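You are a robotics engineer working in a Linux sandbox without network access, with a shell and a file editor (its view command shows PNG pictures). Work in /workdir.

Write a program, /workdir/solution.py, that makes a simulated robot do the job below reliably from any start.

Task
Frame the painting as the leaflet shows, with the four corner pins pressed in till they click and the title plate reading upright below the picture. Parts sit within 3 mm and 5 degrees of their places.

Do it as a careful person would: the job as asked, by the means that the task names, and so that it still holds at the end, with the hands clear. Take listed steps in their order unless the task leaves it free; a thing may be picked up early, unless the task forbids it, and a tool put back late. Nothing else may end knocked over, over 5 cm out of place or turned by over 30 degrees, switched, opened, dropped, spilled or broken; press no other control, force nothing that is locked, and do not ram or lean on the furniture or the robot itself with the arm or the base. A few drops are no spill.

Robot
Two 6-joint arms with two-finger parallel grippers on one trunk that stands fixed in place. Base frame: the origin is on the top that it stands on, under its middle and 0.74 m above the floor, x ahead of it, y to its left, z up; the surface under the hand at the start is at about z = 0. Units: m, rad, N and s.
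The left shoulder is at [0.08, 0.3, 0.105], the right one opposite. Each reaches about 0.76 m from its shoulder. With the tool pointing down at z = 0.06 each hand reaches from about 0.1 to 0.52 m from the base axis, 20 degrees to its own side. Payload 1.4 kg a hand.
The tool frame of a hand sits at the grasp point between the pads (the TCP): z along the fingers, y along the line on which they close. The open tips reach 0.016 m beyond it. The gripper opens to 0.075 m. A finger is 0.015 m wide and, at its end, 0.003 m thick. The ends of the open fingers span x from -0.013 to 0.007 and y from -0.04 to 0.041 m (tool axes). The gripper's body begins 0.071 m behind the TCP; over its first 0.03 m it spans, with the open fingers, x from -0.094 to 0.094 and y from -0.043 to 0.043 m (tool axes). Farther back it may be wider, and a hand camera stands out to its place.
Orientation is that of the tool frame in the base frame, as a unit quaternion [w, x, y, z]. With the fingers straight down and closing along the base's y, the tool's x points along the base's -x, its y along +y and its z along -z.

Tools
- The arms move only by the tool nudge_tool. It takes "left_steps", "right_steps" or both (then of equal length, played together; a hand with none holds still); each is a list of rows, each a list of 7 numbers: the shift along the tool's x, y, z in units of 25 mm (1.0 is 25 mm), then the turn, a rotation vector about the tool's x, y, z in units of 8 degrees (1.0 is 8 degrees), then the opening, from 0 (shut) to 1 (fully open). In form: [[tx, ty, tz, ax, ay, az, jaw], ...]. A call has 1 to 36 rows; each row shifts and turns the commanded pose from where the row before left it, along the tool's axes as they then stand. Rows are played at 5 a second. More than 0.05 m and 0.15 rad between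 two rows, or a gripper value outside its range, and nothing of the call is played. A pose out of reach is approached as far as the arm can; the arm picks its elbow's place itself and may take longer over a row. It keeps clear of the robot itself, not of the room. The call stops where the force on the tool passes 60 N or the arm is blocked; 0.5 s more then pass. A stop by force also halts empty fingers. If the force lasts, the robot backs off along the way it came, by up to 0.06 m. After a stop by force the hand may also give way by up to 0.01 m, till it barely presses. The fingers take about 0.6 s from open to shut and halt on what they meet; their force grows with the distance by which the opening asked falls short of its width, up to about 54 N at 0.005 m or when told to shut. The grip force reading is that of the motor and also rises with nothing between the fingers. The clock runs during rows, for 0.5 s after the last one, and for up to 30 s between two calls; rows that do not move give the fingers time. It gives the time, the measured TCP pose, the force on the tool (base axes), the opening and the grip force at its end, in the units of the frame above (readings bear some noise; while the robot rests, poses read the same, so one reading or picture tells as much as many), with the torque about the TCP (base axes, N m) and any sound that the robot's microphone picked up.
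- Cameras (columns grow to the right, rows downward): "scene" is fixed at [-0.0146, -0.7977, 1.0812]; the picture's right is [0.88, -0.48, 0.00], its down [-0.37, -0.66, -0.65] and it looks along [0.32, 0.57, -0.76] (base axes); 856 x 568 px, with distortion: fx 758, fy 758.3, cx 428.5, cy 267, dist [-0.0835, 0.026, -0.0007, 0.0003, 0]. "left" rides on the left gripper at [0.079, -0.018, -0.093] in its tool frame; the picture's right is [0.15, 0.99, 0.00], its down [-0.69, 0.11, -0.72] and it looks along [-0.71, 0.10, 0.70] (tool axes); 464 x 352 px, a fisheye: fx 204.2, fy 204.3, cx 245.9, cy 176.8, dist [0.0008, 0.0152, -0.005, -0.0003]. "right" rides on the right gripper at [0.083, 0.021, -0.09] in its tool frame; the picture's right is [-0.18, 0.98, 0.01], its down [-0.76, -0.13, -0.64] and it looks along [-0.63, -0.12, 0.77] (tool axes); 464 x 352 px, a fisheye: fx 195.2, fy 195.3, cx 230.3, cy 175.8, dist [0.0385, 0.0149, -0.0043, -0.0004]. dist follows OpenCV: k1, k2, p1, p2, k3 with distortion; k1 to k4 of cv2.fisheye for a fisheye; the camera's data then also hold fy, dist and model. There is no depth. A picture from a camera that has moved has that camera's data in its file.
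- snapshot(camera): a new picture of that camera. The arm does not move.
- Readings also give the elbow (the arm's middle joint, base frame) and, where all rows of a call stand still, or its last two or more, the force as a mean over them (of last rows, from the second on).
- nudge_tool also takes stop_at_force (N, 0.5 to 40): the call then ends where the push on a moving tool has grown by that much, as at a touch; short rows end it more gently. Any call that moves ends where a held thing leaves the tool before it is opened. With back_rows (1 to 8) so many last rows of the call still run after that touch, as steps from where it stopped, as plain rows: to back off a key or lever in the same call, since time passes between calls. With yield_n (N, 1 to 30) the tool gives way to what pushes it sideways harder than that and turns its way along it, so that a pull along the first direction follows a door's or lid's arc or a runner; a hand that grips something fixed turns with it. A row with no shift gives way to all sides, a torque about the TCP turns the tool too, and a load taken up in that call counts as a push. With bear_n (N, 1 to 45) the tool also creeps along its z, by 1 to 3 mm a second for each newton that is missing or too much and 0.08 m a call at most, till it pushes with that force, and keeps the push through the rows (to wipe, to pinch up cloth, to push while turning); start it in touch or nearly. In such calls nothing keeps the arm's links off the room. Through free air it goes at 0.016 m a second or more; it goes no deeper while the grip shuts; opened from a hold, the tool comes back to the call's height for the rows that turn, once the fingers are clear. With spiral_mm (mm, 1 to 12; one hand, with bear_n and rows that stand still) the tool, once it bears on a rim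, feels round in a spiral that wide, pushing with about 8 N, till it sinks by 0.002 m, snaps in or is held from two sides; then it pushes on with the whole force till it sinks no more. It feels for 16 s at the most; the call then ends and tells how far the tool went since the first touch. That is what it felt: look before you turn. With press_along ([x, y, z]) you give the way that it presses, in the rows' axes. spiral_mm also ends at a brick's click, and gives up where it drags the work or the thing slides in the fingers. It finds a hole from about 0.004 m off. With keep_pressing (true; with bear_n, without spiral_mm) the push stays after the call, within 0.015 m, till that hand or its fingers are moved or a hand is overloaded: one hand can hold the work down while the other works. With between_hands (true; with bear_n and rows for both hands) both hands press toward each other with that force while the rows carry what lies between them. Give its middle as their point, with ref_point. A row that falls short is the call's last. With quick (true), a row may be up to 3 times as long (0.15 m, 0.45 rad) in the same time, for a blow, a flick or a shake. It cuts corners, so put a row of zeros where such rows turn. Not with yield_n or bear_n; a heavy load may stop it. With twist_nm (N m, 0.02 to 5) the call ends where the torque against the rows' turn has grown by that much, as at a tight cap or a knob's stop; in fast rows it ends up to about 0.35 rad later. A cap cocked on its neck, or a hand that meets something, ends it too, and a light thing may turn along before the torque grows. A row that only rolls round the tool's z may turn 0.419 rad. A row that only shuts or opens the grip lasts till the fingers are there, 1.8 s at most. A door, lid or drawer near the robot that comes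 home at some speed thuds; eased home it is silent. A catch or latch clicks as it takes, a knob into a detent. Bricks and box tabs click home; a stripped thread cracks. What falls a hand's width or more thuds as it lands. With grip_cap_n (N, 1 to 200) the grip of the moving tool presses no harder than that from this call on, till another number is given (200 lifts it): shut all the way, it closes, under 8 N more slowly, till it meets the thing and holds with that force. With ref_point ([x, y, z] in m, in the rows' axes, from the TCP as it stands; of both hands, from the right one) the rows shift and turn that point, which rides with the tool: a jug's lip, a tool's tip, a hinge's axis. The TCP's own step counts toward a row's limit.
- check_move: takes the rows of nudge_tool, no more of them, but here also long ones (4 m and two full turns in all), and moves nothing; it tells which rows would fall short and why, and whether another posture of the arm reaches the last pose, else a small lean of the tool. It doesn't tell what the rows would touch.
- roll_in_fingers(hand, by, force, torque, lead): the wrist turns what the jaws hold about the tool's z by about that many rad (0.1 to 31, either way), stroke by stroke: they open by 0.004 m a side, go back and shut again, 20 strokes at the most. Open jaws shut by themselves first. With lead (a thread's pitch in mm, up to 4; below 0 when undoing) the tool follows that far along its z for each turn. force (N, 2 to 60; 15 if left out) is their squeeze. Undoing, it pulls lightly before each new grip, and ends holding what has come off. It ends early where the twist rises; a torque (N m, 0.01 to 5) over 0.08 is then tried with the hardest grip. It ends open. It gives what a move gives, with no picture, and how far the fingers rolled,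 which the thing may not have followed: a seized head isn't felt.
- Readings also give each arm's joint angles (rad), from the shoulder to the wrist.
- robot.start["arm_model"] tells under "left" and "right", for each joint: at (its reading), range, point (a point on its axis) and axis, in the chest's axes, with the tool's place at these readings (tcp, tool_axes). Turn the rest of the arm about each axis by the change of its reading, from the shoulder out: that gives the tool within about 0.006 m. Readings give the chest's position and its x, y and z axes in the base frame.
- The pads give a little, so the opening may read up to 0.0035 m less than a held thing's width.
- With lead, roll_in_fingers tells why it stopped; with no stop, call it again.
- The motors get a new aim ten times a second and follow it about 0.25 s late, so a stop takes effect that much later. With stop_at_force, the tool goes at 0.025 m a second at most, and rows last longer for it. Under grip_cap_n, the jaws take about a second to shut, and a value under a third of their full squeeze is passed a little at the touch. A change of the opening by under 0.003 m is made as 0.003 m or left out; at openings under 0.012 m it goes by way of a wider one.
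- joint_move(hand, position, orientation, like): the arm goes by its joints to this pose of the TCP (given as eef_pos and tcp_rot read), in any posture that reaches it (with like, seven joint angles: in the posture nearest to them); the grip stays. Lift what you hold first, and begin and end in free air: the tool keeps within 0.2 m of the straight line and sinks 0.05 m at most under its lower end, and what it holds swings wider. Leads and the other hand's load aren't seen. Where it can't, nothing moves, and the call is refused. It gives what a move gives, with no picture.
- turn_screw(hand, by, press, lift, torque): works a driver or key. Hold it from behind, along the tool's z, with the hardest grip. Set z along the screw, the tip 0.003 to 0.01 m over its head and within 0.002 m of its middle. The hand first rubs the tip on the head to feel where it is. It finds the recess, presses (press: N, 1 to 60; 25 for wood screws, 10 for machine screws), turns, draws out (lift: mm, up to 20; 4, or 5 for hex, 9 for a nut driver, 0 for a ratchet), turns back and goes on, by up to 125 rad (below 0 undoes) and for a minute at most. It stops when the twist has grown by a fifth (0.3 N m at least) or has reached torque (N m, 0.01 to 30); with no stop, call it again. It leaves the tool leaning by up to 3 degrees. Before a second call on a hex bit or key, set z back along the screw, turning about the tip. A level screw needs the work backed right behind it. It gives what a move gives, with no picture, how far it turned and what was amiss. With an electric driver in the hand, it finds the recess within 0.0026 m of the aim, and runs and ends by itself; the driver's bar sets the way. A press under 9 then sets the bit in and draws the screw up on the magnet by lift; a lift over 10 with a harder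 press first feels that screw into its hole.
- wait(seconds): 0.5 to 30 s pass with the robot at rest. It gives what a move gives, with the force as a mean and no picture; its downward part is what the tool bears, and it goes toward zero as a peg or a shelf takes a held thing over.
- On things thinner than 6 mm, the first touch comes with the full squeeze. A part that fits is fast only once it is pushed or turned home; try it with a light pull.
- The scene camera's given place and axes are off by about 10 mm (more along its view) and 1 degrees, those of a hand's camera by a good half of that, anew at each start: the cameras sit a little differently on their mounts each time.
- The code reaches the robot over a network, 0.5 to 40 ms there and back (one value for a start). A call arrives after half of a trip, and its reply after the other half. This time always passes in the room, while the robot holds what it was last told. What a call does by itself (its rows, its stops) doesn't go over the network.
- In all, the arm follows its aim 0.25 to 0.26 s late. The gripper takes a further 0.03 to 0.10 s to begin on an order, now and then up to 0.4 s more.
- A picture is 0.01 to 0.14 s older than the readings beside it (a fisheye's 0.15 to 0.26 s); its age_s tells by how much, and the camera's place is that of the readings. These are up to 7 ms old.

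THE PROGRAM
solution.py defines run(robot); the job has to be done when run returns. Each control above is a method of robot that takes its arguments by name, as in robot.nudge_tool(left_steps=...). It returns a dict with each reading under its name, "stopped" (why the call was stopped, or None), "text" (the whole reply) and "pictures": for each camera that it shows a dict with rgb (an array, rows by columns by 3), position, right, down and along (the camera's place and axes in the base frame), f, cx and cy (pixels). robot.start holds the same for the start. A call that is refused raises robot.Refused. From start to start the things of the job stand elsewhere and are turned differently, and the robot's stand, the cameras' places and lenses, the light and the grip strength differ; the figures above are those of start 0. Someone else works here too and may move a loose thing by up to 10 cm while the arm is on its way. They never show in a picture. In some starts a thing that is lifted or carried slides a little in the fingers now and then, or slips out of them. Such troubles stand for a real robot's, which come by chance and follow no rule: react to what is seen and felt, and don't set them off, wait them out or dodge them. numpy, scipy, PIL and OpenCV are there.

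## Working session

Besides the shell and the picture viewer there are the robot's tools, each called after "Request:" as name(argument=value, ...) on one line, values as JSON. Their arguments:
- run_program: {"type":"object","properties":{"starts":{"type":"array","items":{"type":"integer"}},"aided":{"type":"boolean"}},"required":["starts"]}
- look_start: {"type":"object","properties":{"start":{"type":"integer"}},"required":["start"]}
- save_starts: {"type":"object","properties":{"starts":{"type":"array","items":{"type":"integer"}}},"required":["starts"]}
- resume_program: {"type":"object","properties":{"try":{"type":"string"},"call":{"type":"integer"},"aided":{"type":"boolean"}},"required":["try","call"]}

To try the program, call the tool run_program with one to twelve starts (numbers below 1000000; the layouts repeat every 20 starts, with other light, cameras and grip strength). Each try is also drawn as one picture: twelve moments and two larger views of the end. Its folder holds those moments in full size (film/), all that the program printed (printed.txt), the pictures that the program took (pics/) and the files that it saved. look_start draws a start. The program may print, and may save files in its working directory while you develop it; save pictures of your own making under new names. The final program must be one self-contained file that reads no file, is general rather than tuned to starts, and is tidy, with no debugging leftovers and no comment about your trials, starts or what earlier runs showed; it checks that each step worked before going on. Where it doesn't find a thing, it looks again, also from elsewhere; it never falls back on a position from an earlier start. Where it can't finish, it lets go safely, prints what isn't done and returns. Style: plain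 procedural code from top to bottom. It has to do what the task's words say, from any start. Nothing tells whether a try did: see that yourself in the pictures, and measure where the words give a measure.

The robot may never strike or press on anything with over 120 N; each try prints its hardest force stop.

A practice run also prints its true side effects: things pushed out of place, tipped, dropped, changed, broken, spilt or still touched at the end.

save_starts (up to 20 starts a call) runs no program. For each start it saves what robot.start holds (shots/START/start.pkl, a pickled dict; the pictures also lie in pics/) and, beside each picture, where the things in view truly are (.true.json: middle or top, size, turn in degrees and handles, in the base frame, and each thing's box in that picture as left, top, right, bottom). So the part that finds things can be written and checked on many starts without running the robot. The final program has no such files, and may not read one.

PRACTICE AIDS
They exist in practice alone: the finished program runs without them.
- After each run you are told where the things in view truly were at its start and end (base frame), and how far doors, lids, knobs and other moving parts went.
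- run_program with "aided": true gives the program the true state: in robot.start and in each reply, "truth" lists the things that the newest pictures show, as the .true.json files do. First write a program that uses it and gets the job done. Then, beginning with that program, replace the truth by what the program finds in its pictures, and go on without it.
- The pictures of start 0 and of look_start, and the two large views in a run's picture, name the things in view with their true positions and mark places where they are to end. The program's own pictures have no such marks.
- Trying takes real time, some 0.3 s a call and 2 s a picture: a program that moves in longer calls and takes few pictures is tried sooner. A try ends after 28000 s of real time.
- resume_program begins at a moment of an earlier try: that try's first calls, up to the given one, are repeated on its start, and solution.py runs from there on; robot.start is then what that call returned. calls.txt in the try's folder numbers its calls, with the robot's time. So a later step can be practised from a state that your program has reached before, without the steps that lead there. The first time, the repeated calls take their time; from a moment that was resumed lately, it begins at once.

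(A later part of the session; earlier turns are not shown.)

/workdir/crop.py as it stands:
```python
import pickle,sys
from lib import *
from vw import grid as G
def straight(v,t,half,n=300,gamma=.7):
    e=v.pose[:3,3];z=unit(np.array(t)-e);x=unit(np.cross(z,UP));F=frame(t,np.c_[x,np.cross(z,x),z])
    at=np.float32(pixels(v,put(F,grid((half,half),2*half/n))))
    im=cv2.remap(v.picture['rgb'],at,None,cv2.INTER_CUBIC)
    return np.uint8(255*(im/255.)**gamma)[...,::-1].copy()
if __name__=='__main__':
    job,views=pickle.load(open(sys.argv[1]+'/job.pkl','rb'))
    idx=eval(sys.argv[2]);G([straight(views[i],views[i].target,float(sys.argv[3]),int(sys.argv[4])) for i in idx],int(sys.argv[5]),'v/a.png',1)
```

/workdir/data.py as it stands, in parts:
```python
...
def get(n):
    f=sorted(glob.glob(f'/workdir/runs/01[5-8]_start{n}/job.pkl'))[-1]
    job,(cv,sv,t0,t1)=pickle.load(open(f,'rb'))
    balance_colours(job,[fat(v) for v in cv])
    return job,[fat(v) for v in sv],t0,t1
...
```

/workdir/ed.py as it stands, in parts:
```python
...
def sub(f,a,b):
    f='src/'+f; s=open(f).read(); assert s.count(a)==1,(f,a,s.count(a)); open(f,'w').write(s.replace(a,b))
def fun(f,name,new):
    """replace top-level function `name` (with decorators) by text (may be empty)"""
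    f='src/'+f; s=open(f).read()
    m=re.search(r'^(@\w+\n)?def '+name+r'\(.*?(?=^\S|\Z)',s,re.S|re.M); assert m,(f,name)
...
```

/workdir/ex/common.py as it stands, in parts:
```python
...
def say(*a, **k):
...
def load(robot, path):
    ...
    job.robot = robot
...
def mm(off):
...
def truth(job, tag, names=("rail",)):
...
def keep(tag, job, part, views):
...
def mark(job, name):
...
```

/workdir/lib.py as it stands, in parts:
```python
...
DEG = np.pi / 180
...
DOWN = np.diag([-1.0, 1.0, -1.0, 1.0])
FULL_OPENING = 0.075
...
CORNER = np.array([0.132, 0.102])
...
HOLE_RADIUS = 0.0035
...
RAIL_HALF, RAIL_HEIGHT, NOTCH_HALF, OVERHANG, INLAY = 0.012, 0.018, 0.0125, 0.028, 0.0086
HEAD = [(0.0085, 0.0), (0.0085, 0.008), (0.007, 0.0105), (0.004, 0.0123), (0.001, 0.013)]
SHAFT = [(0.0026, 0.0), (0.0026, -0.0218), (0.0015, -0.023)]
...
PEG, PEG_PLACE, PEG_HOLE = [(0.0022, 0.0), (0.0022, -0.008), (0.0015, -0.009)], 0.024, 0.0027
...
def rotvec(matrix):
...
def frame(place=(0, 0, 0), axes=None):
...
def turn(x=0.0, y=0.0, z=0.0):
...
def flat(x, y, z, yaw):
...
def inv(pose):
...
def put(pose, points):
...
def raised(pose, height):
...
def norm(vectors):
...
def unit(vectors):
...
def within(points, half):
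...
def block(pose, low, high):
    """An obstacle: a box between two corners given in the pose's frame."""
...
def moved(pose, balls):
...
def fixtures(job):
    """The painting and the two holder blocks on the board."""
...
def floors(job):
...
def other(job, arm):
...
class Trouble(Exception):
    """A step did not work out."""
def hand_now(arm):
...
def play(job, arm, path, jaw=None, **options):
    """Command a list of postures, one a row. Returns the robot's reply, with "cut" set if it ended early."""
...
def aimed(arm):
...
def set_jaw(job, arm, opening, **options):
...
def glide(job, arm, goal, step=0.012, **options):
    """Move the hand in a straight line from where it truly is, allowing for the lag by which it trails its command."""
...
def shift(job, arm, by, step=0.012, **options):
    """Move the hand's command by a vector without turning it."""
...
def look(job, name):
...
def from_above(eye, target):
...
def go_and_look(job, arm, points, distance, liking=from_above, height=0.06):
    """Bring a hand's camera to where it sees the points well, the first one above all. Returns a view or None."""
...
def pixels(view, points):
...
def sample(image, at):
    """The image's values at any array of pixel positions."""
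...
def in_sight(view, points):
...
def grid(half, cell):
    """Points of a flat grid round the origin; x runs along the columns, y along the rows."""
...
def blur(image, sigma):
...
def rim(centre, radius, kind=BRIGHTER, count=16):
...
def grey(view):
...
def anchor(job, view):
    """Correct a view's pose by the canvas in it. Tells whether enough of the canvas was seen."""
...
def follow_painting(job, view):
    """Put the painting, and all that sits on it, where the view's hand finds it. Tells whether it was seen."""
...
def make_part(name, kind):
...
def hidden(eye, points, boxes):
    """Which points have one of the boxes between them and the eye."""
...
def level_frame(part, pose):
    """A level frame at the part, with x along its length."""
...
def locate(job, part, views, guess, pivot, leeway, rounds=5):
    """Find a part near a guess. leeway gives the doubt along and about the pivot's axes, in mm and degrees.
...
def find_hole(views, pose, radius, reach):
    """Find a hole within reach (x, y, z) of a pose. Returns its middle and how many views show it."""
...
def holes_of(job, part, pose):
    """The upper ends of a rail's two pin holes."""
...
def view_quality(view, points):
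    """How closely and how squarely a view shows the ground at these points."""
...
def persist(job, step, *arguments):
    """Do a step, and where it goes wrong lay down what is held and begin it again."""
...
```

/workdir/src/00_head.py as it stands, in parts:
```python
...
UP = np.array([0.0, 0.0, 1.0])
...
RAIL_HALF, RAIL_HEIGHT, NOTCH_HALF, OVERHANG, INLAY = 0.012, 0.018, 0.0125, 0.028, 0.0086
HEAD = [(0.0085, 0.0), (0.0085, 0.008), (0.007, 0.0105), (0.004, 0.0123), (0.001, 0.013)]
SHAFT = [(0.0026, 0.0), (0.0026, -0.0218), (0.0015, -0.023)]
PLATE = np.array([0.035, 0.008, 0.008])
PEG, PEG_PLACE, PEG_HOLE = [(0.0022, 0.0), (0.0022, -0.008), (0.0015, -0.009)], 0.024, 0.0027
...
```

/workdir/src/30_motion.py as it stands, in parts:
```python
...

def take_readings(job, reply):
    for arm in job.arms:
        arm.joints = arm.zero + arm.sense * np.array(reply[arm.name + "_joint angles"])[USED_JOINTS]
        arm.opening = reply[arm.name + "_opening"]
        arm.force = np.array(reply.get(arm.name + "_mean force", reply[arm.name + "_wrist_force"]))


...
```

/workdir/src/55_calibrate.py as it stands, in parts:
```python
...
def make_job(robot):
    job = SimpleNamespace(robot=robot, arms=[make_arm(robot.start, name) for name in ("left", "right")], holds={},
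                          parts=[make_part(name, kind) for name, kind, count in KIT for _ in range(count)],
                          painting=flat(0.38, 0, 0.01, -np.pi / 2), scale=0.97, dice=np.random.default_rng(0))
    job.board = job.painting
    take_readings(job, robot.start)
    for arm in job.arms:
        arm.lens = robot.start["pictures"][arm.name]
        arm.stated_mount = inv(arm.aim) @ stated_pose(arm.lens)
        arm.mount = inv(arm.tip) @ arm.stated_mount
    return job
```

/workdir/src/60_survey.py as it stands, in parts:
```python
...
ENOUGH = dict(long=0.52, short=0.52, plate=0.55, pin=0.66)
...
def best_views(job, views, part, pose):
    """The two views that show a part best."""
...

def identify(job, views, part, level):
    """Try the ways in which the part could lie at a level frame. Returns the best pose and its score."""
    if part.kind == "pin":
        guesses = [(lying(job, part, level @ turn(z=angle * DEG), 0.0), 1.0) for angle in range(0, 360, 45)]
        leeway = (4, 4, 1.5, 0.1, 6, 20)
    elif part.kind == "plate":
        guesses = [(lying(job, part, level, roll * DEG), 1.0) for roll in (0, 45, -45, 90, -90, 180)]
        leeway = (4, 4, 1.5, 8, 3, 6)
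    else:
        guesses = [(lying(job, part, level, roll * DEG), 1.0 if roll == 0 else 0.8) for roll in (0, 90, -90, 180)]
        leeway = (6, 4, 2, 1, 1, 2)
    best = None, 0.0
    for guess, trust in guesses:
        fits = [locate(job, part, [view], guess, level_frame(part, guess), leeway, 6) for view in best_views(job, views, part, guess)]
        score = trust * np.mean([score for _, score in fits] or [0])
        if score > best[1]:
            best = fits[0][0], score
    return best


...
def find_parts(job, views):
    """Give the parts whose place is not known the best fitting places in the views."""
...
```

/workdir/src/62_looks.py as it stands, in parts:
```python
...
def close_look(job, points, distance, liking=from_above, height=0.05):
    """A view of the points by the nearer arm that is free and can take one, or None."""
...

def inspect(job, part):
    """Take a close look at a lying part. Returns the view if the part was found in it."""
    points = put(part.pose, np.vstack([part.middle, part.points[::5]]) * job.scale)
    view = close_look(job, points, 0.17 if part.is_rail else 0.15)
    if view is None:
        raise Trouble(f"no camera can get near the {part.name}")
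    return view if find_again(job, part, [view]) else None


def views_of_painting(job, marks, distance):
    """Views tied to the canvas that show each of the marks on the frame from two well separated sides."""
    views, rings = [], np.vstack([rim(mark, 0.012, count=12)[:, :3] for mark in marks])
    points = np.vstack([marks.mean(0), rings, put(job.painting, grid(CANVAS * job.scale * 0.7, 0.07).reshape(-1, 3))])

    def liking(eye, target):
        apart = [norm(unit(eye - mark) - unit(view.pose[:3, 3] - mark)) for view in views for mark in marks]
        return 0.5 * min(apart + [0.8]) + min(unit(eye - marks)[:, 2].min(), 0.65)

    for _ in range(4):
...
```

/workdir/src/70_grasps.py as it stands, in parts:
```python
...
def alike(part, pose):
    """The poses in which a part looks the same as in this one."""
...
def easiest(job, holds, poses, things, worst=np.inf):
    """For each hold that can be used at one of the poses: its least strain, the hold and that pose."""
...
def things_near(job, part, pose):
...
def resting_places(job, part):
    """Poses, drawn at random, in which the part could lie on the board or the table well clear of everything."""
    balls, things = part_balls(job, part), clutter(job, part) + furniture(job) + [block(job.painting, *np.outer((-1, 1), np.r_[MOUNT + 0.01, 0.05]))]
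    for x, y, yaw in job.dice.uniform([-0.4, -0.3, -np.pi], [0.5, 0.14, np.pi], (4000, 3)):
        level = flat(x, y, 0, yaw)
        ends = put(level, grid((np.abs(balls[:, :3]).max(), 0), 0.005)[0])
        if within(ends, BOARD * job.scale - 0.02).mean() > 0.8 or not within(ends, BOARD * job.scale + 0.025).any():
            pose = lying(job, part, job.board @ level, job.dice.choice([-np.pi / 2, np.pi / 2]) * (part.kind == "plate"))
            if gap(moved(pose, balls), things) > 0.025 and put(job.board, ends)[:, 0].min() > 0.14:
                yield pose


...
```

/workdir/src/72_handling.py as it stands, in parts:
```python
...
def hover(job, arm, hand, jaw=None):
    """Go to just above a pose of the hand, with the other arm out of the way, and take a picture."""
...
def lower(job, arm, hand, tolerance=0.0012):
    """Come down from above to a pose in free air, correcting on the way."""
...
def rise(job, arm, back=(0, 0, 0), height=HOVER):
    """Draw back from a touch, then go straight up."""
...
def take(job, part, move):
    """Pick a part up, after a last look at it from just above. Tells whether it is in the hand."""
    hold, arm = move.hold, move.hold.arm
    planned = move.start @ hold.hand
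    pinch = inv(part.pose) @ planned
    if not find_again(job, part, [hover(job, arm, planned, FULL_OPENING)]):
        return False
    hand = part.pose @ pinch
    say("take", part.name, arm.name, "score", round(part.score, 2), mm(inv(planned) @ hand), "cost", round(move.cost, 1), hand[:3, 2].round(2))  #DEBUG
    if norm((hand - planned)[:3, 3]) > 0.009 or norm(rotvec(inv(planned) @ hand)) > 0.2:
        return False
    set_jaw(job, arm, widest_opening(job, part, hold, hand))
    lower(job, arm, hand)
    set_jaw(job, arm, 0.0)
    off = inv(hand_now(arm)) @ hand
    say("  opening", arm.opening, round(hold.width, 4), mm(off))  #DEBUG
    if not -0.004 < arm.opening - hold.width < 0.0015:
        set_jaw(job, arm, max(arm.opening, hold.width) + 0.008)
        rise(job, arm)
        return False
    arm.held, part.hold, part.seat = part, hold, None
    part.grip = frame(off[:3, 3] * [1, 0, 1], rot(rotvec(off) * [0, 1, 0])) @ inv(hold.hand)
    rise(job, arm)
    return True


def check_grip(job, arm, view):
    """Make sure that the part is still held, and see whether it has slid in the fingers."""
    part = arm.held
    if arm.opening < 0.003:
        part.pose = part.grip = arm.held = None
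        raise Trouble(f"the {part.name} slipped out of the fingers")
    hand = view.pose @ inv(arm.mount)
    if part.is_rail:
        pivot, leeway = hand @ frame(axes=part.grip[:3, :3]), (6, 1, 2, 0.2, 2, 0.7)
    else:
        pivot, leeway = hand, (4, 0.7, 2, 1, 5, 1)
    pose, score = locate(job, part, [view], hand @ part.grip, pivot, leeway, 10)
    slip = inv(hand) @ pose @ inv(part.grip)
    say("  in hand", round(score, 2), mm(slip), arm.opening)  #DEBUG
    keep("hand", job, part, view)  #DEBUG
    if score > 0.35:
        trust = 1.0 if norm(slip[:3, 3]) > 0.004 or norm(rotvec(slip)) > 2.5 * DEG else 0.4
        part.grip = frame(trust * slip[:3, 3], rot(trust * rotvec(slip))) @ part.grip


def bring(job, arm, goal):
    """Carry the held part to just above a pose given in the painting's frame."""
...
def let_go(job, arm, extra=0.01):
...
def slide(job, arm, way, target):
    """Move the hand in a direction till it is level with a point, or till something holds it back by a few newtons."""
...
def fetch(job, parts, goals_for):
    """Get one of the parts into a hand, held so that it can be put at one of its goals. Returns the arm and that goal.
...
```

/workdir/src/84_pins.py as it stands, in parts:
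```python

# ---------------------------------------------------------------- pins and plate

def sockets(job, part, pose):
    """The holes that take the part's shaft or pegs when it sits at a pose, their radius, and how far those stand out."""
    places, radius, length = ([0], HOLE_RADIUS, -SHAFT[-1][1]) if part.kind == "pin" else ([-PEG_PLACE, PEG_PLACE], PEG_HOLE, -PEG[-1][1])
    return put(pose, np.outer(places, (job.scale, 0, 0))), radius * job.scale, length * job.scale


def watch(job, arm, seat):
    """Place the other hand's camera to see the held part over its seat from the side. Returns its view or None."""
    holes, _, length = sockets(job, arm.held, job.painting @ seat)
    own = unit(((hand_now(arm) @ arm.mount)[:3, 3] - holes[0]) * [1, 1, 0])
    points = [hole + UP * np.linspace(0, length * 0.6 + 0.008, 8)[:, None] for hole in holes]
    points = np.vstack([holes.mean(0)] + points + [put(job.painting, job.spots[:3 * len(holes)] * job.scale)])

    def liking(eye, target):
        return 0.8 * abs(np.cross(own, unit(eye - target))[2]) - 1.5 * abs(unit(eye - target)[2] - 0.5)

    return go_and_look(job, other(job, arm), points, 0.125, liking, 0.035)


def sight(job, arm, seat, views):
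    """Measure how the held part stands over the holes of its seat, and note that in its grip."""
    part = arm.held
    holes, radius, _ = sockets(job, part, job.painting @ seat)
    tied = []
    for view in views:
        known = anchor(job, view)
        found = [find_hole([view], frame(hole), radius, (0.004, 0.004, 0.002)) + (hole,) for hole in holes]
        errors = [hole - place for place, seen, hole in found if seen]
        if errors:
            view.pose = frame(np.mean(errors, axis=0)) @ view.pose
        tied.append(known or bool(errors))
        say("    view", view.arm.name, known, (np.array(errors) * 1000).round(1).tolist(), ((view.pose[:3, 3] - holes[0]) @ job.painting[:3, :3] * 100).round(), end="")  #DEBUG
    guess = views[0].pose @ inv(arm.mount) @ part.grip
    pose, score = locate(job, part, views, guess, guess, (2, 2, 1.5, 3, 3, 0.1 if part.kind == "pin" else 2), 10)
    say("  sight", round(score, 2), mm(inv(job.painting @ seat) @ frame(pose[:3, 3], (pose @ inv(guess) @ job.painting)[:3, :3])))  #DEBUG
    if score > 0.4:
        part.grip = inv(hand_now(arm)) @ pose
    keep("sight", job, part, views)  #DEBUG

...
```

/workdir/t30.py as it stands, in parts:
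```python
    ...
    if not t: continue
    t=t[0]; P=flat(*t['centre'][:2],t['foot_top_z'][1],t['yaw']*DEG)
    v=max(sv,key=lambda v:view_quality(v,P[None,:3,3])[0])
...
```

View /workdir/v/a.png

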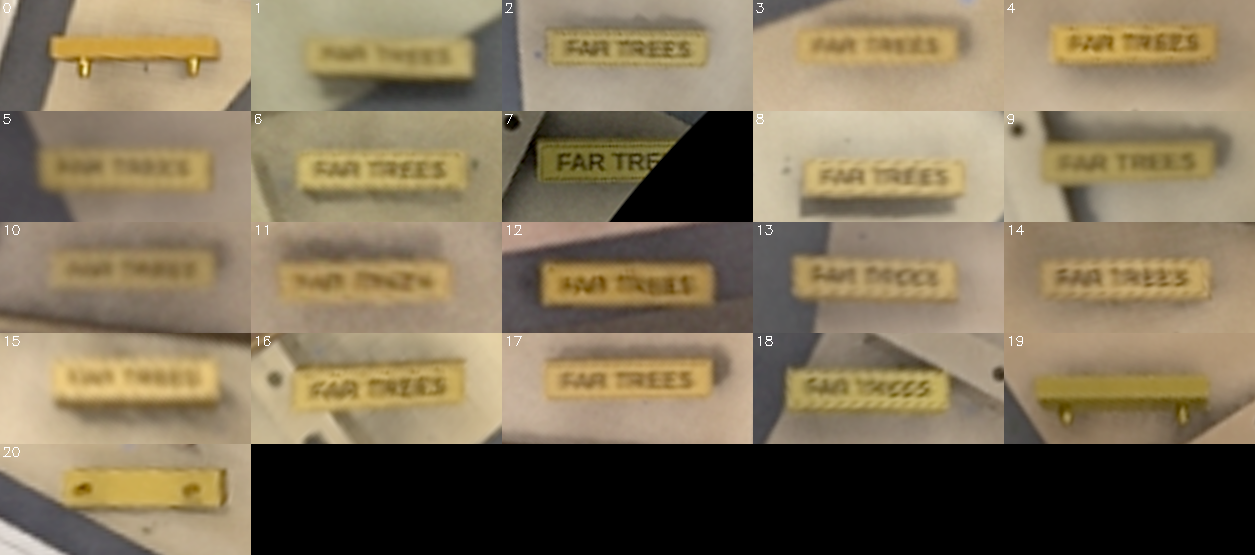

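```bash
cd /workdir
cat > t31.py <<'E'
from data import *
@lru_cache
def lettering():
    image = cv2.putText(np.zeros((200, 900), np.uint8), "FAR TREES", (20, 150), cv2.FONT_HERSHEY_SIMPLEX, 4, 255, 16)
    x, y, w, h = cv2.boundingRect(image)
    return blur(np.pad(cv2.resize(image[y:y + h, x:x + w][::-1], (111, 17), interpolation=cv2.INTER_AREA), 3), 1.3)
def lettering2():
    image=np.zeros((17,111),np.uint8)
    for letter,(a,b) in zip("FARTREES",[(0,11),(11,26),(27,41),(47,60),(61,74),(75,87),(88,99),(100,111)]):
        im=cv2.putText(np.zeros((200, 200), np.uint8), letter, (20, 150), cv2.FONT_HERSHEY_SIMPLEX, 4, 255, 16); x, y, w, h = cv2.boundingRect(im)
        image[:,a:b]=cv2.resize(im[y:y+h,x:x+w][::-1],(b-a,17),interpolation=cv2.INTER_AREA)
    return blur(np.pad(image,3),1.3)
A=[]
for n in range(1,19):
    job,sv,t0,t1=get(n)
    t=[t for t in t0 if 'plate' in t['name']][0]; P=flat(*t['centre'][:2],t['foot_top_z'][1],t['yaw']*DEG)
    c=put(P,grid((.035,.008),.004).reshape(-1,3))
    v=max(sv,key=lambda v:view_quality(v,c).min())
    im=-sample(grey(v),pixels(v,put(P,grid((.036,.011),.0005)*job.scale)))
    out=[]
    for T in (lettering(),lettering2()):
        S=T+T[::-1,::-1]; r=cv2.matchTemplate(im,S,cv2.TM_CCOEFF_NORMED); y,x=np.unravel_index(r.argmax(),r.shape)
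        a,b=[cv2.matchTemplate(im,np.ascontiguousarray(k),cv2.TM_CCOEFF_NORMED) for k in (T,T[::-1,::-1])]
        out+=[a.max(),a.max()-b.max()]
    y,x=np.unravel_index(a.argmax(),a.shape); p=im[y:y+T.shape[0],x:x+T.shape[1]]
    if a.max()>.6: A.append((p-p.mean())/p.std())
    print(n,np.round(out,3),norm(v.pose[:3,3]-P[:3,3]).round(2))
M=np.mean(A,0)
G([np.uint8(255*(k-k.min())/np.ptp(k))[::-1] for k in (M,lettering(),lettering2())],1,'v/a.png',8)
E
python3 t31.py
```

```text
1 [0.583 0.202 0.555 0.17 ] 0.3
2 [0.683 0.377 0.679 0.316] 0.26
3 [0.662 0.352 0.631 0.268] 0.24
4 [0.683 0.315 0.652 0.263] 0.26
5 [0.527 0.212 0.506 0.148] 0.26
6 [0.662 0.332 0.642 0.29 ] 0.28
7 [0.664 0.332 0.646 0.263] 0.29
8 [0.675 0.223 0.66  0.217] 0.24
9 [0.665 0.344 0.671 0.294] 0.23
10 [0.589 0.258 0.556 0.23 ] 0.34
11 [0.595 0.293 0.581 0.229] 0.34
12 [0.667 0.382 0.64  0.313] 0.3
13 [0.605 0.288 0.594 0.242] 0.25
14 [0.606 0.246 0.598 0.211] 0.25
15 [0.608 0.244 0.572 0.226] 0.28
16 [0.429 0.26  0.467 0.21 ] 0.35
17 [0.688 0.392 0.664 0.298] 0.24
18 [0.571 0.235 0.567 0.194] 0.28
```

View /workdir/v/a.png

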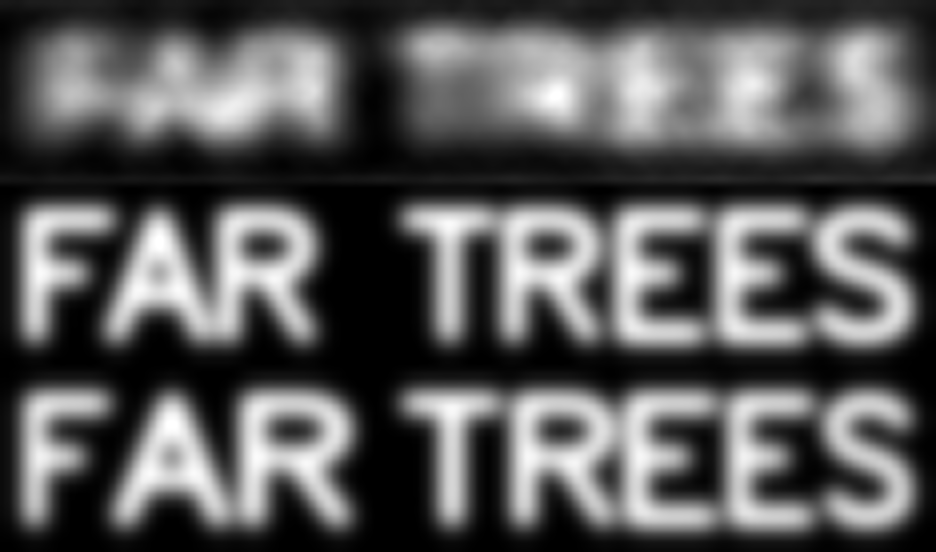

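```bash
cd /workdir && python3 - <<'E'
from ed import *
sub('00_head.py','HEAD = [(0.0085, 0.0), (0.0085, 0.008), (0.007, 0.0105), (0.004, 0.0123), (0.001, 0.013)]','HEAD = [(0.0085, 0.0), (0.0085, 0.0112), (0.007, 0.013)]')
sub('00_head.py','PLATE = np.array([0.035, 0.008, 0.008])','PLATE, TITLE = np.array([0.035, 0.008, 0.008]), "FAR TREES"')
sub('30_motion.py','''def take_readings(job, reply):
''','''def take_readings(job, reply):
    job.clicks += any(sound in str(reply.get("heard")) for sound in ("snap", "click"))
''')
sub('55_calibrate.py','holds={},\n','holds={}, clicks=0,\n')
open('src/59_holes.py','a').write('''

# ---------------------------------------------------------------- reading the plate

@lru_cache
def lettering():
    """The title as it stands on the plate's face, in half millimetres, bottom row first."""
    image = cv2.putText(np.zeros((200, 900), np.uint8), TITLE, (20, 150), cv2.FONT_HERSHEY_SIMPLEX, 4, 255, 16)
    x, y, width, height = cv2.boundingRect(image)
    return blur(np.pad(cv2.resize(image[y:y + height, x:x + width][::-1], (111, 17), interpolation=cv2.INTER_AREA), 3), 1.3)


def read_title(job, pose, view):
    """How much the plate's face looks like the title, upright and upside down; None where the view does not show the face."""
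    face = put(pose, (grid((0.034, 0.009), 0.0005) + UP * PLATE[2]) * job.scale)
    if unit(view.pose[:3, 3] - pose[:3, 3]) @ pose[:3, 2] < 0.35 or in_sight(view, face).mean() < 0.8:
        return None
    ink = -sample(grey(view), pixels(view, face))
    return np.array([cv2.matchTemplate(way_up, lettering(), cv2.TM_CCOEFF_NORMED).max() for way_up in (ink, ink[::-1, ::-1].copy())])


def with_title(job, part, pose, score, view):
    """Turn a plate's pose the way that its title reads, and let the title count toward its score."""
    likeness = read_title(job, pose, view) if part.kind == "plate" else None
    if likeness is None:
        return pose, score
    return pose @ turn(z=np.pi * (likeness[1] > max(0.4, likeness[0] + 0.05))), score + 0.5 * (likeness.max() - 0.4)
''')
fun('60_survey.py','lying','''
def grounded(job, part, pose):
    """The pose moved up or down till the part touches the table, the board or the painting."""
    inside = [(put(into @ pose, part.points * job.scale), half) for into, half in floors(job) + fixtures(job)[:2]]
    return raised(pose, max((half[2] - points[within(points, half[:2]), 2]).max(initial=-1) for points, half in inside))


def lying(job, part, level, roll):
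    """The part's pose when it lies along a level frame, rolled by an angle; a pin is tipped toward its head by it."""
    tipped = (turn(y=np.pi / 2 + roll) if part.kind == "pin" else turn(x=roll)) @ frame(-part.middle * job.scale)
    pitches = [0, 0.5, -0.5, 1, -1, 1.5, -1.5, 2.5, -2.5, 3.5, -3.5, 5, -5] if part.is_rail else [0]
    poses = [grounded(job, part, level @ turn(y=pitch * DEG) @ tipped) for pitch in pitches]
    return min(poses, key=lambda pose: put(pose, part.middle * job.scale)[2])
''')
fun('60_survey.py','identify','''
def identify(job, views, part, level):
    """Try the ways in which the part could lie at a level frame. Returns the best pose and its score."""
    if part.kind == "pin":
        ways, leeway = [(yaw, 0, 1.0) for yaw in range(0, 360, 45)] + [(0, 90, 0.85)], (4, 4, 1, 0.1, 1.5, 20)
    elif part.kind == "plate":
        ways, leeway = [(0, roll, 1.0 - 0.1 * (roll % 90 > 0)) for roll in (0, 54, -54, 90, -90, 180)], (4, 4, 1, 3, 3, 6)
    else:
        ways, leeway = [(0, roll, 1.0 if roll == 0 else 0.8) for roll in (0, 90, -90, 180)], (6, 4, 2, 1, 1, 2)
    best = None, 0.0
    for yaw, roll, trust in ways:
        guess = lying(job, part, level @ turn(z=yaw * DEG), roll * DEG)
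        fits = [with_title(job, part, *locate(job, part, [view], guess, level_frame(part, guess), leeway, 6), view)
                for view in best_views(job, views, part, guess)]
        score = trust * np.mean([score for _, score in fits] or [0])
        if score > best[1]:
            best = fits[0][0], score
    return best
''')
E
./build.sh; cat t21.py par.sh
```

```text
from data import *
import sys,time
for n in map(int,sys.argv[1:]):
    job,sv,t0,t1=get(n);t=time.time();out=f'{n}:'
    job.parts=[make_part(k,k) for k in 'long long long short short short plate pin pin pin pin pin'.split()]
    find_parts(job,sv)
    for i,p in enumerate(job.parts):
        extra=i in (2,5,11)
        if p.pose is None: out+='' if extra else f' [{p.kind} NONE]';continue
        if extra: out+=f'({p.score:.2f})';continue
        c=put(p.pose,(p.points.min(0)+p.points.max(0))/2*job.scale);sc=p.score
        T=[t for t in t1+t0 if p.kind in t['name'].replace('drilled','long')];tt=min(T,key=lambda t:norm(c-t['centre']))
        e=(c-tt['centre'])*1e3;tilt=np.arccos(p.pose[2,2])/DEG
        bad=norm(e-[1,0,1])>9 or (abs(tilt-tt['tilt'])>15 and p.kind!='plate')
        out+=f" [{p.kind} {sc:.2f} e{e.round(0)} tilt {tilt:.0f}/{tt['tilt']}]" if bad else f' {p.kind[:2]}{sc*100:.0f}'
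    print(out,f'{time.time()-t:.0f}s',flush=True)
    pickle.dump(job.parts,open(f'v/parts{n}.pkl','wb'))
export OMP_NUM_THREADS=1 OPENBLAS_NUM_THREADS=1; python3 $1 $(seq 0 10) > v/o1 2>&1 & python3 $1 $(seq 11 20) > v/o2 2>&1; wait; cat v/o1 v/o2
```

```bash
cd /workdir && python3 - <<'E'
from ed import *
fun('60_survey.py','grounded','''
def grounded(job, part, pose):
    """The pose moved up or down till the part touches the table, the board or the painting or, if small, the frame."""
    rails = [block(rail.pose, *box * job.scale) for rail in job.parts if rail.is_rail and rail.done and not part.is_rail for box in rail.boxes]
    inside = [(put(into @ pose, part.points * job.scale), half) for into, half in floors(job) + fixtures(job)[:2] + rails]
    return raised(pose, max((half[2] - points[within(points, half[:2]), 2]).max(initial=-1) for points, half in inside))
''')
sub('60_survey.py','''    pitches = [0, 0.5, -0.5, 1, -1, 1.5, -1.5, 2.5, -2.5, 3.5, -3.5, 5, -5] if part.is_rail else [0]
    poses = [grounded(job, part, level @ turn(y=pitch * DEG) @ tipped) for pitch in pitches]
''','''    pitches = np.array(dict(pin=[], plate=[5, 15, 25]).get(part.kind, [0.5, 1, 1.5, 2.5, 3.5, 5]))
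    poses = [grounded(job, part, level @ turn(y=pitch * DEG) @ tipped) for pitch in np.r_[0, pitches, -pitches]]
''')
fun('62_looks.py','find_again','''
def find_again(job, part, view):
    """Refine a part's pose in a fresh view, or search the view for it where it has moved. Tells whether it was found."""
    leeway = dict(pin=(6, 6, 0.8, 0.1, 1.5, 12), plate=(5, 5, 0.8, 3, 3, 5)).get(part.kind, (5, 5, 1.5, 0.5, 1.5, 4))
    pose, part.score = with_title(job, part, *locate(job, part, [view], part.pose, level_frame(part, part.pose), leeway, 8), view)
    keep("again", job, part, view)  #DEBUG
    if part.score < ENOUGH[part.kind] - 0.12 * (part.seat is not None):
        say("  not at its place", part.name, round(part.score, 2))  #DEBUG
        part.pose = part.seat = None
        find_parts(job, [view])
        return part.pose is not None
    if part.is_rail:
        resting = lying(job, part, level_frame(part, pose), round(math.atan2(pose[2, 1], pose[2, 2]) / (np.pi / 2)) * np.pi / 2)
        if norm(holes_of(job, part, resting) - holes_of(job, part, pose)).max() < 0.006:
            pose, _ = locate(job, part, [view], resting, level_frame(part, resting), (3, 2, 0.05, 0.05, 0.03, 1), 3)
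    part.pose = pose
    return True
''')
fun('62_looks.py','inspect','''
def inspect(job, part):
    """Take a close look at a lying part, and at the plate's face. Returns the view if the part was found in it."""
    for _ in range(2):
        points = put(part.pose, np.vstack([part.middle, part.points[::5]]) * job.scale)
        facing = unit(1.2 * UP + part.pose[:3, 2] * (part.kind == "plate"))
        view = close_look(job, points, 0.17 if part.is_rail else 0.15, lambda eye, target: unit(eye - target) @ facing)
        if view is None:
            raise Trouble(f"no camera can get near the {part.name}")
        if not part.is_rail and part.seat is None:
            pose, score = identify(job, [view], part, level_frame(part, part.pose))
            part.pose = pose if score > ENOUGH[part.kind] else part.pose
        if not find_again(job, part, view):
            return None
        if part.kind != "plate" or read_title(job, part.pose, view) is not None:
            break
    return view
''')
sub('72_handling.py','find_again(job, part, [hover(job, arm, planned, FULL_OPENING)])','find_again(job, part, hover(job, arm, planned, FULL_OPENING))')
sub('70_grasps.py','job.dice.choice([-np.pi / 2, np.pi / 2])','job.dice.choice([-np.pi / 2, 0, np.pi / 2])')
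open('src/84_pins.py','w').write('''

# ---------------------------------------------------------------- pins and plate

def sockets(job, part, pose):
    """The holes that take the part's shaft or pegs when it sits at a pose, their radius, and how far those stand out."""
    places, radius, length = ([0], HOLE_RADIUS, -SHAFT[-1][1]) if part.kind == "pin" else ([-PEG_PLACE, PEG_PLACE], PEG_HOLE, -PEG[-1][1])
    return put(pose, np.outer(places, (job.scale, 0, 0))), radius * job.scale, length * job.scale


def crosswise(eye, target, views):
    """How nearly an eye looks at a target from the side, for the view to which it stands most across."""
    ways = unit((np.array([eye] + [view.pose[:3, 3] for view in views]) - target) * [1, 1, 0.3])
    return np.abs(np.cross(ways[0], ways)[:, 2]).max()


def watch(job, arm, seat, views):
    """Place the other hand's camera to see the held part over its seat from a new side. Returns its view or None."""
    holes, _, length = sockets(job, arm.held, job.painting @ seat)
    points = [hole + UP * np.linspace(0, length * 0.6 + 0.008, 8)[:, None] for hole in holes]
    points = np.vstack([holes.mean(0)] + points + [put(job.painting, job.spots[:2 * len(holes)] * job.scale)])

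    def liking(eye, target):
        return crosswise(eye, target, views) - 1.5 * abs(from_above(eye, target) - 0.5)

    return go_and_look(job, other(job, arm), points, 0.125, liking, 0.035)


def tie_to_holes(job, arm, seat, view):
    """Correct a view's pose by the holes under the held part. Tells whether it shows any."""
    holes, radius, _ = sockets(job, arm.held, job.painting @ seat)
    known = anchor(job, view)
    local = inv(hand_now(arm) @ arm.held.grip)
    holes = [hole for hole in holes if not hidden(put(local, view.pose[:3, 3]), put(local, rim(hole, radius)[:, :3]), arm.held.boxes[:1] * job.scale).any()]
    found = [find_hole([view], frame(hole), radius, (0.004, 0.004, 0.002)) + (hole,) for hole in holes]
    errors = [hole - place for place, seen, hole in found if seen]
    say("    view", view.arm.name, known, (np.array(errors) * 1000).round(1).tolist(), (put(inv(job.painting @ frame(seat[:3, 3])), view.pose[:3, 3]) * 100).round(), end="")  #DEBUG
    if errors:
        view.pose = frame(np.mean(errors, axis=0)) @ view.pose
    return bool(errors)


def sight(job, arm, seat):
    """Measure from two sides how the held part stands over the holes of its seat, and note that in its grip."""
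    part, views = arm.held, []
    for attempt in range(4):
        view = watch(job, arm, seat, views) if attempt else look(job, arm.name)
        if view is not None and tie_to_holes(job, arm, seat, view):
            views.append(view)
            if crosswise(view.pose[:3, 3], hand_now(arm)[:3, 3], views) > 0.6:
                break
    guess = hand_now(arm) @ part.grip
    pivot = frame(guess[:3, 3], hand_now(arm)[:3, :3])
    pose, score = locate(job, part, views, guess, pivot, (2, 1.5, 2, 1.5, 5, 1.5), 10) if views else (guess, 0.0)
    say("  sight", round(score, 2), mm(inv(job.painting @ seat) @ pose), "change", mm(inv(pivot) @ pose @ inv(guess) @ pivot))  #DEBUG
    if score > 0.4:
        part.grip = inv(hand_now(arm)) @ pose
    keep("sight", job, part, views)  #DEBUG


def askew(job, arm, seat):
    """How far the held part is turned from its seat, in units of what its holes put up with."""
    leeway = (3, 3, 360) if arm.held.kind == "pin" else (3, 1.5, 0.7)
    return norm(rotvec(inv(job.painting @ seat) @ hand_now(arm) @ arm.held.grip) / DEG / leeway)


def dip(job, arm, seat):
    """Ease the held part's shaft or pegs down onto their holes. Returns how deep they have sunk in."""
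    _, _, length = sockets(job, arm.held, seat)
    tip, hole = put(arm.held.grip, -UP * length), put(job.painting, seat[:3, 3])
    for step in range(14):
        miss = hole - put(hand_now(arm), tip)
        if miss[2] > -0.003 and norm(miss[:2]) < 0.0005 + 0.00005 * step:
            break
        shift(job, arm, np.r_[0.55 * miss[:2], np.clip(0.6 * (miss[2] + 0.0015), -0.0017, 0.002)], 0.003)
    say("  dip", step, (miss @ job.painting[:3, :3] * -1000).round(1), round(askew(job, arm, seat), 1), end="")  #DEBUG
    for stroke in (0.007, 0.004):
        shift(job, arm, -UP * stroke, 0.0015)
        miss = hole - put(hand_now(arm), tip)
        say(" ->", (miss @ job.painting[:3, :3] * -1000).round(1), arm.force, end="")  #DEBUG
    truth(job, "", ("pin", "plate"))  #DEBUG
    return miss[2] if norm(miss[:2]) < 0.005 else 0.0


def insert(job, arm, seat):
    """Bring the held part's shaft or pegs into their holes with no force, and let go. seat is in the painting's frame."""
    part = arm.held
    _, _, length = sockets(job, part, seat)
    bring(job, arm, raised(seat, length - 0.012))
    poised = job.painting @ raised(seat, length + 0.009)
    lower(job, arm, poised @ inv(part.grip), 0.002)
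    for attempt in range(10):
        still_held(arm)
        sight(job, arm, seat)
        far_off = askew(job, arm, seat) > 2.5
        for _ in range(2):
            if askew(job, arm, seat) > 1:
                glide(job, arm, poised @ inv(part.grip), 0.004)
        if far_off and attempt % 2 == 0:
            continue
        depth = dip(job, arm, seat)
        if depth > 0.004:
            slide(job, arm, -UP, hand_now(arm)[:3, 3] - UP * (min(length, 0.011) - depth))
            say(" =>", (put(inv(job.painting @ seat) @ hand_now(arm), part.grip[:3, 3]) * 1000).round(1), arm.force)  #DEBUG
            let_go(job, arm)
            rise(job, arm)
            part.seat = seat
            truth(job, "", ("pin", "plate", "rail"))  #DEBUG
            return
        rise(job, arm, height=0.005 + depth)
    raise Trouble(f"the {part.name} does not go into its hole")


def press(job, part, height, width, force):
    """Press a part down in its seat till it clicks or up to a force: gripped at a height or, with no width, under shut fingertips.

    Returns how high over the seat the fingertips ended.
    """
    spot = frame(put(part.seat, UP * height))
    holds = [SimpleNamespace(arm=arm, hand=turn(z=yaw * DEG) @ turn(y=lean * DEG) @ DOWN, width=width, cost=0.1 * abs(lean))
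             for arm, yaw, lean in product(job.arms, range(0, 360, 15), range(-35, 36, 5))]
    options = easiest(job, holds, [job.painting @ spot], things_near(job, part, part.pose))
    if not options:
        raise Trouble(f"no hand can press on the {part.name}")
    arm, hand = options[0][1].arm, spot @ options[0][1].hand
    follow_painting(job, hover(job, arm, job.painting @ hand, 2.5 * width))
    hand = job.painting @ hand
    lower(job, arm, hand)
    lag, clicks = aimed(arm) - arm.joints, job.clicks
    set_jaw(job, arm, 0.0)
    there = abs(arm.opening - width) < 0.004
    say("  press", arm.name, hand[:3, 2].round(2), arm.opening, end="")  #DEBUG
    for _ in range(22):
        if there and job.clicks == clicks and arm.force[2] < force:
            shift(job, arm, np.r_[0.4 * (hand - hand_now(arm))[:2, 3], -0.004], 0.002)
            say(((hand_now(arm) - hand)[:3, 3] @ job.painting[:3, :3] * 1000).round(), round(arm.force[2]), end="")  #DEBUG
    height += (hand_now(arm) - hand)[2, 3]
    play(job, arm, np.linspace(aimed(arm), arm.joints + lag, 5)[1:])
    set_jaw(job, arm, 1.8 * width)
    rise(job, arm)
    truth(job, "", ("pin", "plate", "rail"))  #DEBUG
    if not there:
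        part.pose = part.seat = None
        raise Trouble(f"the {part.name} is not in its hole")
    return height


def set_pin(job, sign):
    """Put a pin into a corner's hole and press it in till it clicks."""
    seat, head = frame(np.r_[sign * CORNER, RAIL_HEIGHT] * job.scale), HEAD[-1][1] * job.scale
    pins = [part for part in job.parts if part.kind == "pin" and not part.done]
    if all(part.seat is None for part in pins):
        arm, goal = fetch(job, pins, lambda part: alike(part, raised(seat, 0.009)))
        job.clicks = 0
        insert(job, arm, raised(goal, -0.009))
    part = next(part for part in pins if part.seat is not None)
    if not job.clicks:
        press(job, part, 0.0135, 2 * HEAD[0][0] * job.scale, 45)
    if not job.clicks and abs(press(job, part, head + 0.014, 0.0, 48) - head) > 0.002 and not job.clicks:
        raise Trouble(f"a {part.name} does not click in")
    part.pose, part.done = job.painting @ part.seat, True


def set_plate(job):
    """Put the title plate upright into the bottom rail's holes and see that it sits flat."""
    seat = flat(0, -CORNER[1] * job.scale, RAIL_HEIGHT * job.scale, 0)
    part = next(part for part in job.parts if part.kind == "plate")
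    arm, _ = fetch(job, [part], lambda part: [raised(seat, 0.001)])
    insert(job, arm, seat)
    for force in (15, 30, 45, 0):
        views = views_of_painting(job, sockets(job, part, raised(job.painting @ seat, PLATE[2]))[0], 0.15)
        guess = job.painting @ seat
        part.pose, score = with_title(job, part, *locate(job, part, views, guess, guess, (1.5, 1.5, 3, 3, 3, 1), 10), views[0])
        off = inv(guess) @ part.pose
        say("  plate", round(score, 2), mm(off)); keep("plate", job, part, views)  #DEBUG
        if score > ENOUGH["plate"] and norm(off[:3, 3]) < 0.002 and norm(rotvec(off)) < 3.5 * DEG:
            part.done = True
            return
        if not force or score < ENOUGH["plate"] or norm(off[:2, 3]) > 0.003 or norm(rotvec(off)) > 15 * DEG:
            raise Trouble(f"the {part.name} does not sit upright in its holes")
        press(job, part, off[2, 3] + PLATE[2] + 0.005, 0.0, force)
''')
sub('72_handling.py','''def check_grip(job, arm, view):
    """Make sure that the part is still held, and see whether it has slid in the fingers."""
    part = arm.held
    if arm.opening < 0.003:
        part.pose = part.grip = arm.held = None
        raise Trouble(f"the {part.name} slipped out of the fingers")
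    hand = view.pose @ inv(arm.mount)
''','''def still_held(arm):
    part = arm.held
    if arm.opening < 0.003:
        part.pose = part.grip = arm.held = None
        raise Trouble(f"the {part.name} slipped out of the fingers")


def check_grip(job, arm, view):
    """Make sure that the part is still held, and see whether it has slid in the fingers."""
    still_held(arm)
    part, hand = arm.held, view.pose @ inv(arm.mount)
''')
E
cat >> ex/common.py <<'E'
def renew(job):
    """bring an old pickled job up to date"""
    job.holds = {}; job.clicks = 0
    for p in job.parts:
        q = make_part(p.name, p.kind)
        for k in ("solids", "boxes", "points", "middle"):
            if hasattr(q, k): setattr(p, k, getattr(q, k))
    return job
E
cat > ex/pin5.py <<'E'
CALL = 708
def main(robot):
    job = renew(load(robot, "/workdir/runs/040_start4/end.pkl")[0])
    for p in job.parts[5:]:
        if p.seat is None: p.pose = None
        else: p.done = True; p.pose = job.painting @ p.seat
    for sign in ((-1, -1), (-1, 1)):
        persist(job, set_pin, sign); mark(job, f"pin{sign[1]}")
    persist(job, set_plate)
    mark(job, "end")
E
./build.sh ex/common.py ex/pin5.py
```

```text
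(no output)
```

Request:
resume_program(try="040_start4", call=708, aided=true)

```text
start 4: the program ran to its end; ended at 1525 s after 218 calls; force stops 0; side effects: none; picture: runs/041_start4/film.png
truly, at the start (base frame, m): drilled frame rail middle [0.346, 0.382, 0.009], turned -179.0 degrees; long frame rail middle [0.274, 0.312, 0.009], turned 2.0 degrees; short frame rail middle [0.316, -0.114, 0.009], turned -179.0 degrees; short frame rail middle [0.506, -0.178, 0.009], turned 19.0 degrees; title plate middle [0.42, 0.47, 0.009], turned 26.0 degrees; corner pin middle [0.367, -0.222, 0.009], turned -17.0 degrees; corner pin middle [0.378, -0.321, 0.005], turned 38.0 degrees; corner pin middle [0.231, -0.335, 0.005], turned -165.0 degrees; corner pin middle [0.506, -0.297, 0.009], turned 13.0 degrees; mounted painting middle [0.355, 0.106, 0.007], turned -87.0 degrees; framing board middle [0.355, 0.106, 0.013], turned -87.0 degrees; framing leaflet middle [0.618, 0.121, 0.122], turned -87.0 degrees
truly, at the end (base frame, m): drilled frame rail middle [0.272, 0.106, 0.018], turned 90.0 degrees; long frame rail middle [0.467, 0.108, 0.018], turned -90.0 degrees; short frame rail middle [0.37, -0.018, 0.018], turned -179.0 degrees; short frame rail middle [0.369, 0.233, 0.018], turned -179.0 degrees; title plate middle [0.273, 0.106, 0.027], turned -90.0 degrees; corner pin middle [0.273, -0.018, 0.021], turned -102.0 degrees; corner pin middle [0.465, 0.234, 0.021], turned 78.0 degrees; corner pin middle [0.467, -0.017, 0.021], turned -44.0 degrees; mounted painting middle [0.369, 0.108, 0.007], turned -90.0 degrees; framing board middle [0.357, 0.107, 0.013], turned -87.0 degrees; framing leaflet middle [0.618, 0.121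, 0.122], turned -87.0 degrees
```

```bash
cd /workdir; R=$(ls -d runs/* | tail -1); echo $R; cut -c1-330 $R/out.txt | tail -70
```

```text
runs/041_start4
plan corner pin [ 0.43  -0.152 -0.004] (4.0, True)
take corner pin right score 0.92 [-0.78 -0.58  0.45] [ 0.72  1.59 -0.98] cost 4.0 [ 0.17 -0.58 -0.79]
  opening 0.0154 0.0161 [-0.28  5.71  0.48] [-1.85 -0.98 -1.24]
  in hand 0.85 [-2.31 -0.06  5.41] [ 0.56  8.81 -1.03] 0.0154
    view right False [] [13. -6.  1.]    view left True [[0.1, 2.8, 2.4]] [-15.   5.   9.]    view left True [[-0.1, -1.6, 0.0]] [-14.  -9.   7.]  sight 0.91 [ 5.15 -2.14 31.21] [-0.38 12.05 -0.71] change [ 2.76  2.02 -4.52] [  0.11 -10.67   0.32]
    view right True [[0.2, 0.9, 0.3]] [12. -5.  4.]    view left True [[-0.7, 0.0, 0.4]] [ -5. -12.  12.]  sight 0.81 [-2.21  0.32 34.92] [-0.52  8.61  0.11] change [-1.36 -2.14 -2.15] [ 0.16 -7.7  -0.23]
  dip 5 [-0.  -0.3  2.6] 0.2 -> [-0.9  0.3 -2.6] [-0.3  0.2  1.7] -> [-1.6  0.6 -5.9] [-0.7 -1.4  3.3]   T  paint [ 1. -2. -4.] corne [ 0.  0. 12.] y-13 t0 | corne [-2.  1. 27.] y-20 t8 | corne [ 0.  1. 12.] y-45 t0
 => [-2.1  0.3 11.1] [-0.8 -2.5  6.8]
   T  paint [ 1. -2. -4.] drill [-1.  0.  9.] y0 t0 | long  [-1.  1.  9.] y0 t0 | short [0. 1. 9.] y0 t0 | short [-1.  0.  9.] y0 t0 | corne [ 0.  0. 12.] y-13 t0 | corne [-2.  1. 22.] y-20 t8 | corne [ 0.  1. 12.] y-45 t0
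  press left [ 0.  0. -1.] 0.0147[-0.  1. -2.] 7[-1.  0. -4.] 17[-1.  0. -6.] 23[-2. -2. -9.] 26[ -2.  -2. -12.] 26   ! 790 {'heard': 'snap'} None
[ -2.  -2. -15.] 31   T  paint [ 1.  1. -3.] drill [ 1. -1.  9.] y0 t0 | long  [-1.  1.  9.] y0 t0 | short [0. 2. 9.] y0 t0 | short [-0. -1.  9.] y0 t0 | corne [ 2.  1. 12.] y-13 t0 | corne [ 0. -1. 13.] y-21 t1 | corne [ 1.  1. 12.] y-45 t0
=== MARK pin-1 call 794 t 1331.8 real 168
plan corner pin [ 0.432 -0.007 -0.006] (5.1, False)
take corner pin right score 0.91 [-1.44 -0.14  0.5 ] [0.06 1.63 2.51] cost 5.1 [-0. -0. -1.]
  opening 0.015 0.0161 [ 0.41 -0.06 -0.25] [ 0.21 -0.06 -0.57]
  in hand 0.76 [-0.58  0.13  0.64] [0.14 3.75 0.38] 0.015
plan corner pin [ 0.282 -0.028  0.001] (3.4, True)
take corner pin left score 0.86 [-1.33 -1.98  4.21] [0.5  0.86 0.5 ] cost 3.4 [ 0.47 -0.51 -0.72]
  opening 0.015 0.0161 [1.03 0.97 0.05] [-0.14  0.31  0.2 ]
  in hand 0.75 [ 0.1   0.72 -1.53] [0.22 6.12 0.08] 0.015
    view left True [] [-2.  2. 15.]  sight 0.0 [-0.18 -0.24 32.87] [ 0.54 -0.07  0.17] change [ 0.  0. -0.] [0. 0. 0.]
  dip 5 [0.1 0.2 2.8] 0.2 -> [-0.1  0.7 -3.9] [0.3 1.2 1.1] -> [ 0.6  0.7 -6.5] [-0.4  0.7  3.9]   T  paint [-2. -4. -2.] corne [ 2.  1. 12.] y-13 t0 | corne [-4.  1. 34.] y-10 t7 | corne [ 0. -1. 13.] y-21 t0 | corne [ 1.  1. 12.] y-45 t0
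 => [-2.5  0.2  9. ] [ 0.1 -0.7  2.6]
   T  paint [-2. -4. -2.] drill [ 0. -1.  9.] y0 t0 | long  [-0.  1.  9.] y0 t0 | short [0. 1. 9.] y0 t0 | short [-0. -0.  9.] y0 t0 | corne [ 2.  1. 12.] y-13 t0 | corne [ 2.  3. 28.] y-15 t19 | corne [ 0. -1. 13.] y-21 t0 | corne [ 1.  1. 12.] y-45 t0
  press left [ 0.  0. -1.] 0.015[ 0. -0. -2.] 8[-0. -0. -3.] 12[ 1. -0. -4.] 18[ 1. -0. -5.] 22[ 1. -2. -7.] 26[  1.  -2. -10.] 26[  1.  -3. -12.] 29[  1.  -3. -13.] 34[  1.  -2. -14.] 38[  2.  -3. -15.] 44[  1.  -2. -16.] 46   T  paint [ 0. -2. -1.] drill [1. 0. 9.] y0 t0 | long  [0. 2. 9.] y0 t0 | short [0. 2. 9.] y0 t0 | shor
  press left [ 0.  0. -1.] 0.0[-2.  3. -1.] 3[-2.  4. -3.] 8[-2.  4. -4.] 12[ -3.   0. -10.] 6[ -4.  -0. -11.] 13[ -5.  -0. -12.] 16[ -6.  -1. -13.] 20[ -6.  -1. -14.] 22[ -8.  -1. -15.] 26[ -7.  -3. -19.] 26   ! 887 {'heard': 'snap'} None
[ -6.  -1. -22.] 26   T  paint [ 0. -1. -2.] drill [1. 0. 9.] y0 t0 | long  [-0.  2.  9.] y0 t0 | short [0. 3. 9.] y0 t0 | short [-0. -1.  9.] y0 t0 | corne [ 2.  1. 12.] y-12 t0 | corne [-2.  0. 12.] y-12 t0 | corne [ 1. -1. 13.] y-20 t0 | corne [-0.  2. 12.] y-44 t0
=== MARK pin1 call 891 t 1478.2 real 306
plan title plate [-0.364  0.087 -0.002] (2.8, True)
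take title plate left score 0.99 [-2.56  0.05  0.88] [-8.27 -2.13  1.58] cost 2.8 [ 0.17  0.14 -0.98]
  opening 0.0138 0.0151 [ 0.84 -0.81  0.05] [0.76 0.57 0.09]
  in hand 0.9 [ 1.22 -0.03 -3.46] [0.02 4.09 0.9 ] 0.0138
    view left True [] [-8. -2. 10.]  sight 0.0 [ 0.69  1.49 18.83] [ 0.22 -0.59 -0.22] change [-0.  0. -0.] [-0.  0. -0.]
  dip 5 [-0.   0.2  2.5] 0.5 -> [-0.7  0.1 -1.2] [ 1.3  0.5 12.9] -> [-1.   0.3 -7.6] [0.  0.2 7.3]   T  paint [ 0.  3. -2.] title [ 2. -1. 19.] y0 t2 | corne [ 1.  0. 12.] y-12 t0 | corne [-1. -0. 12.] y-12 t0 | corne [ 0.  1. 12.] y-44 t0
 => [-1.1  0.3 -0. ] [-0.5  0.3 11.7]
   T  paint [ 0.  3. -2.] drill [ 2. -1.  9.] y0 t0 | long  [0. 2. 9.] y0 t0 | short [1. 1. 9.] y1 t0 | short [-0.  0.  9.] y1 t0 | title [ 2.  0. 18.] y0 t0 | corne [ 1.  0. 12.] y-12 t0 | corne [-1. -0. 12.] y-12 t0 | corne [ 0.  1. 12.] y-44 t0
  plate 0.86 [1.19 0.22 0.25] [-0.93  0.27  0.01]
=== MARK end call 926 t 1525.2 real 345
```

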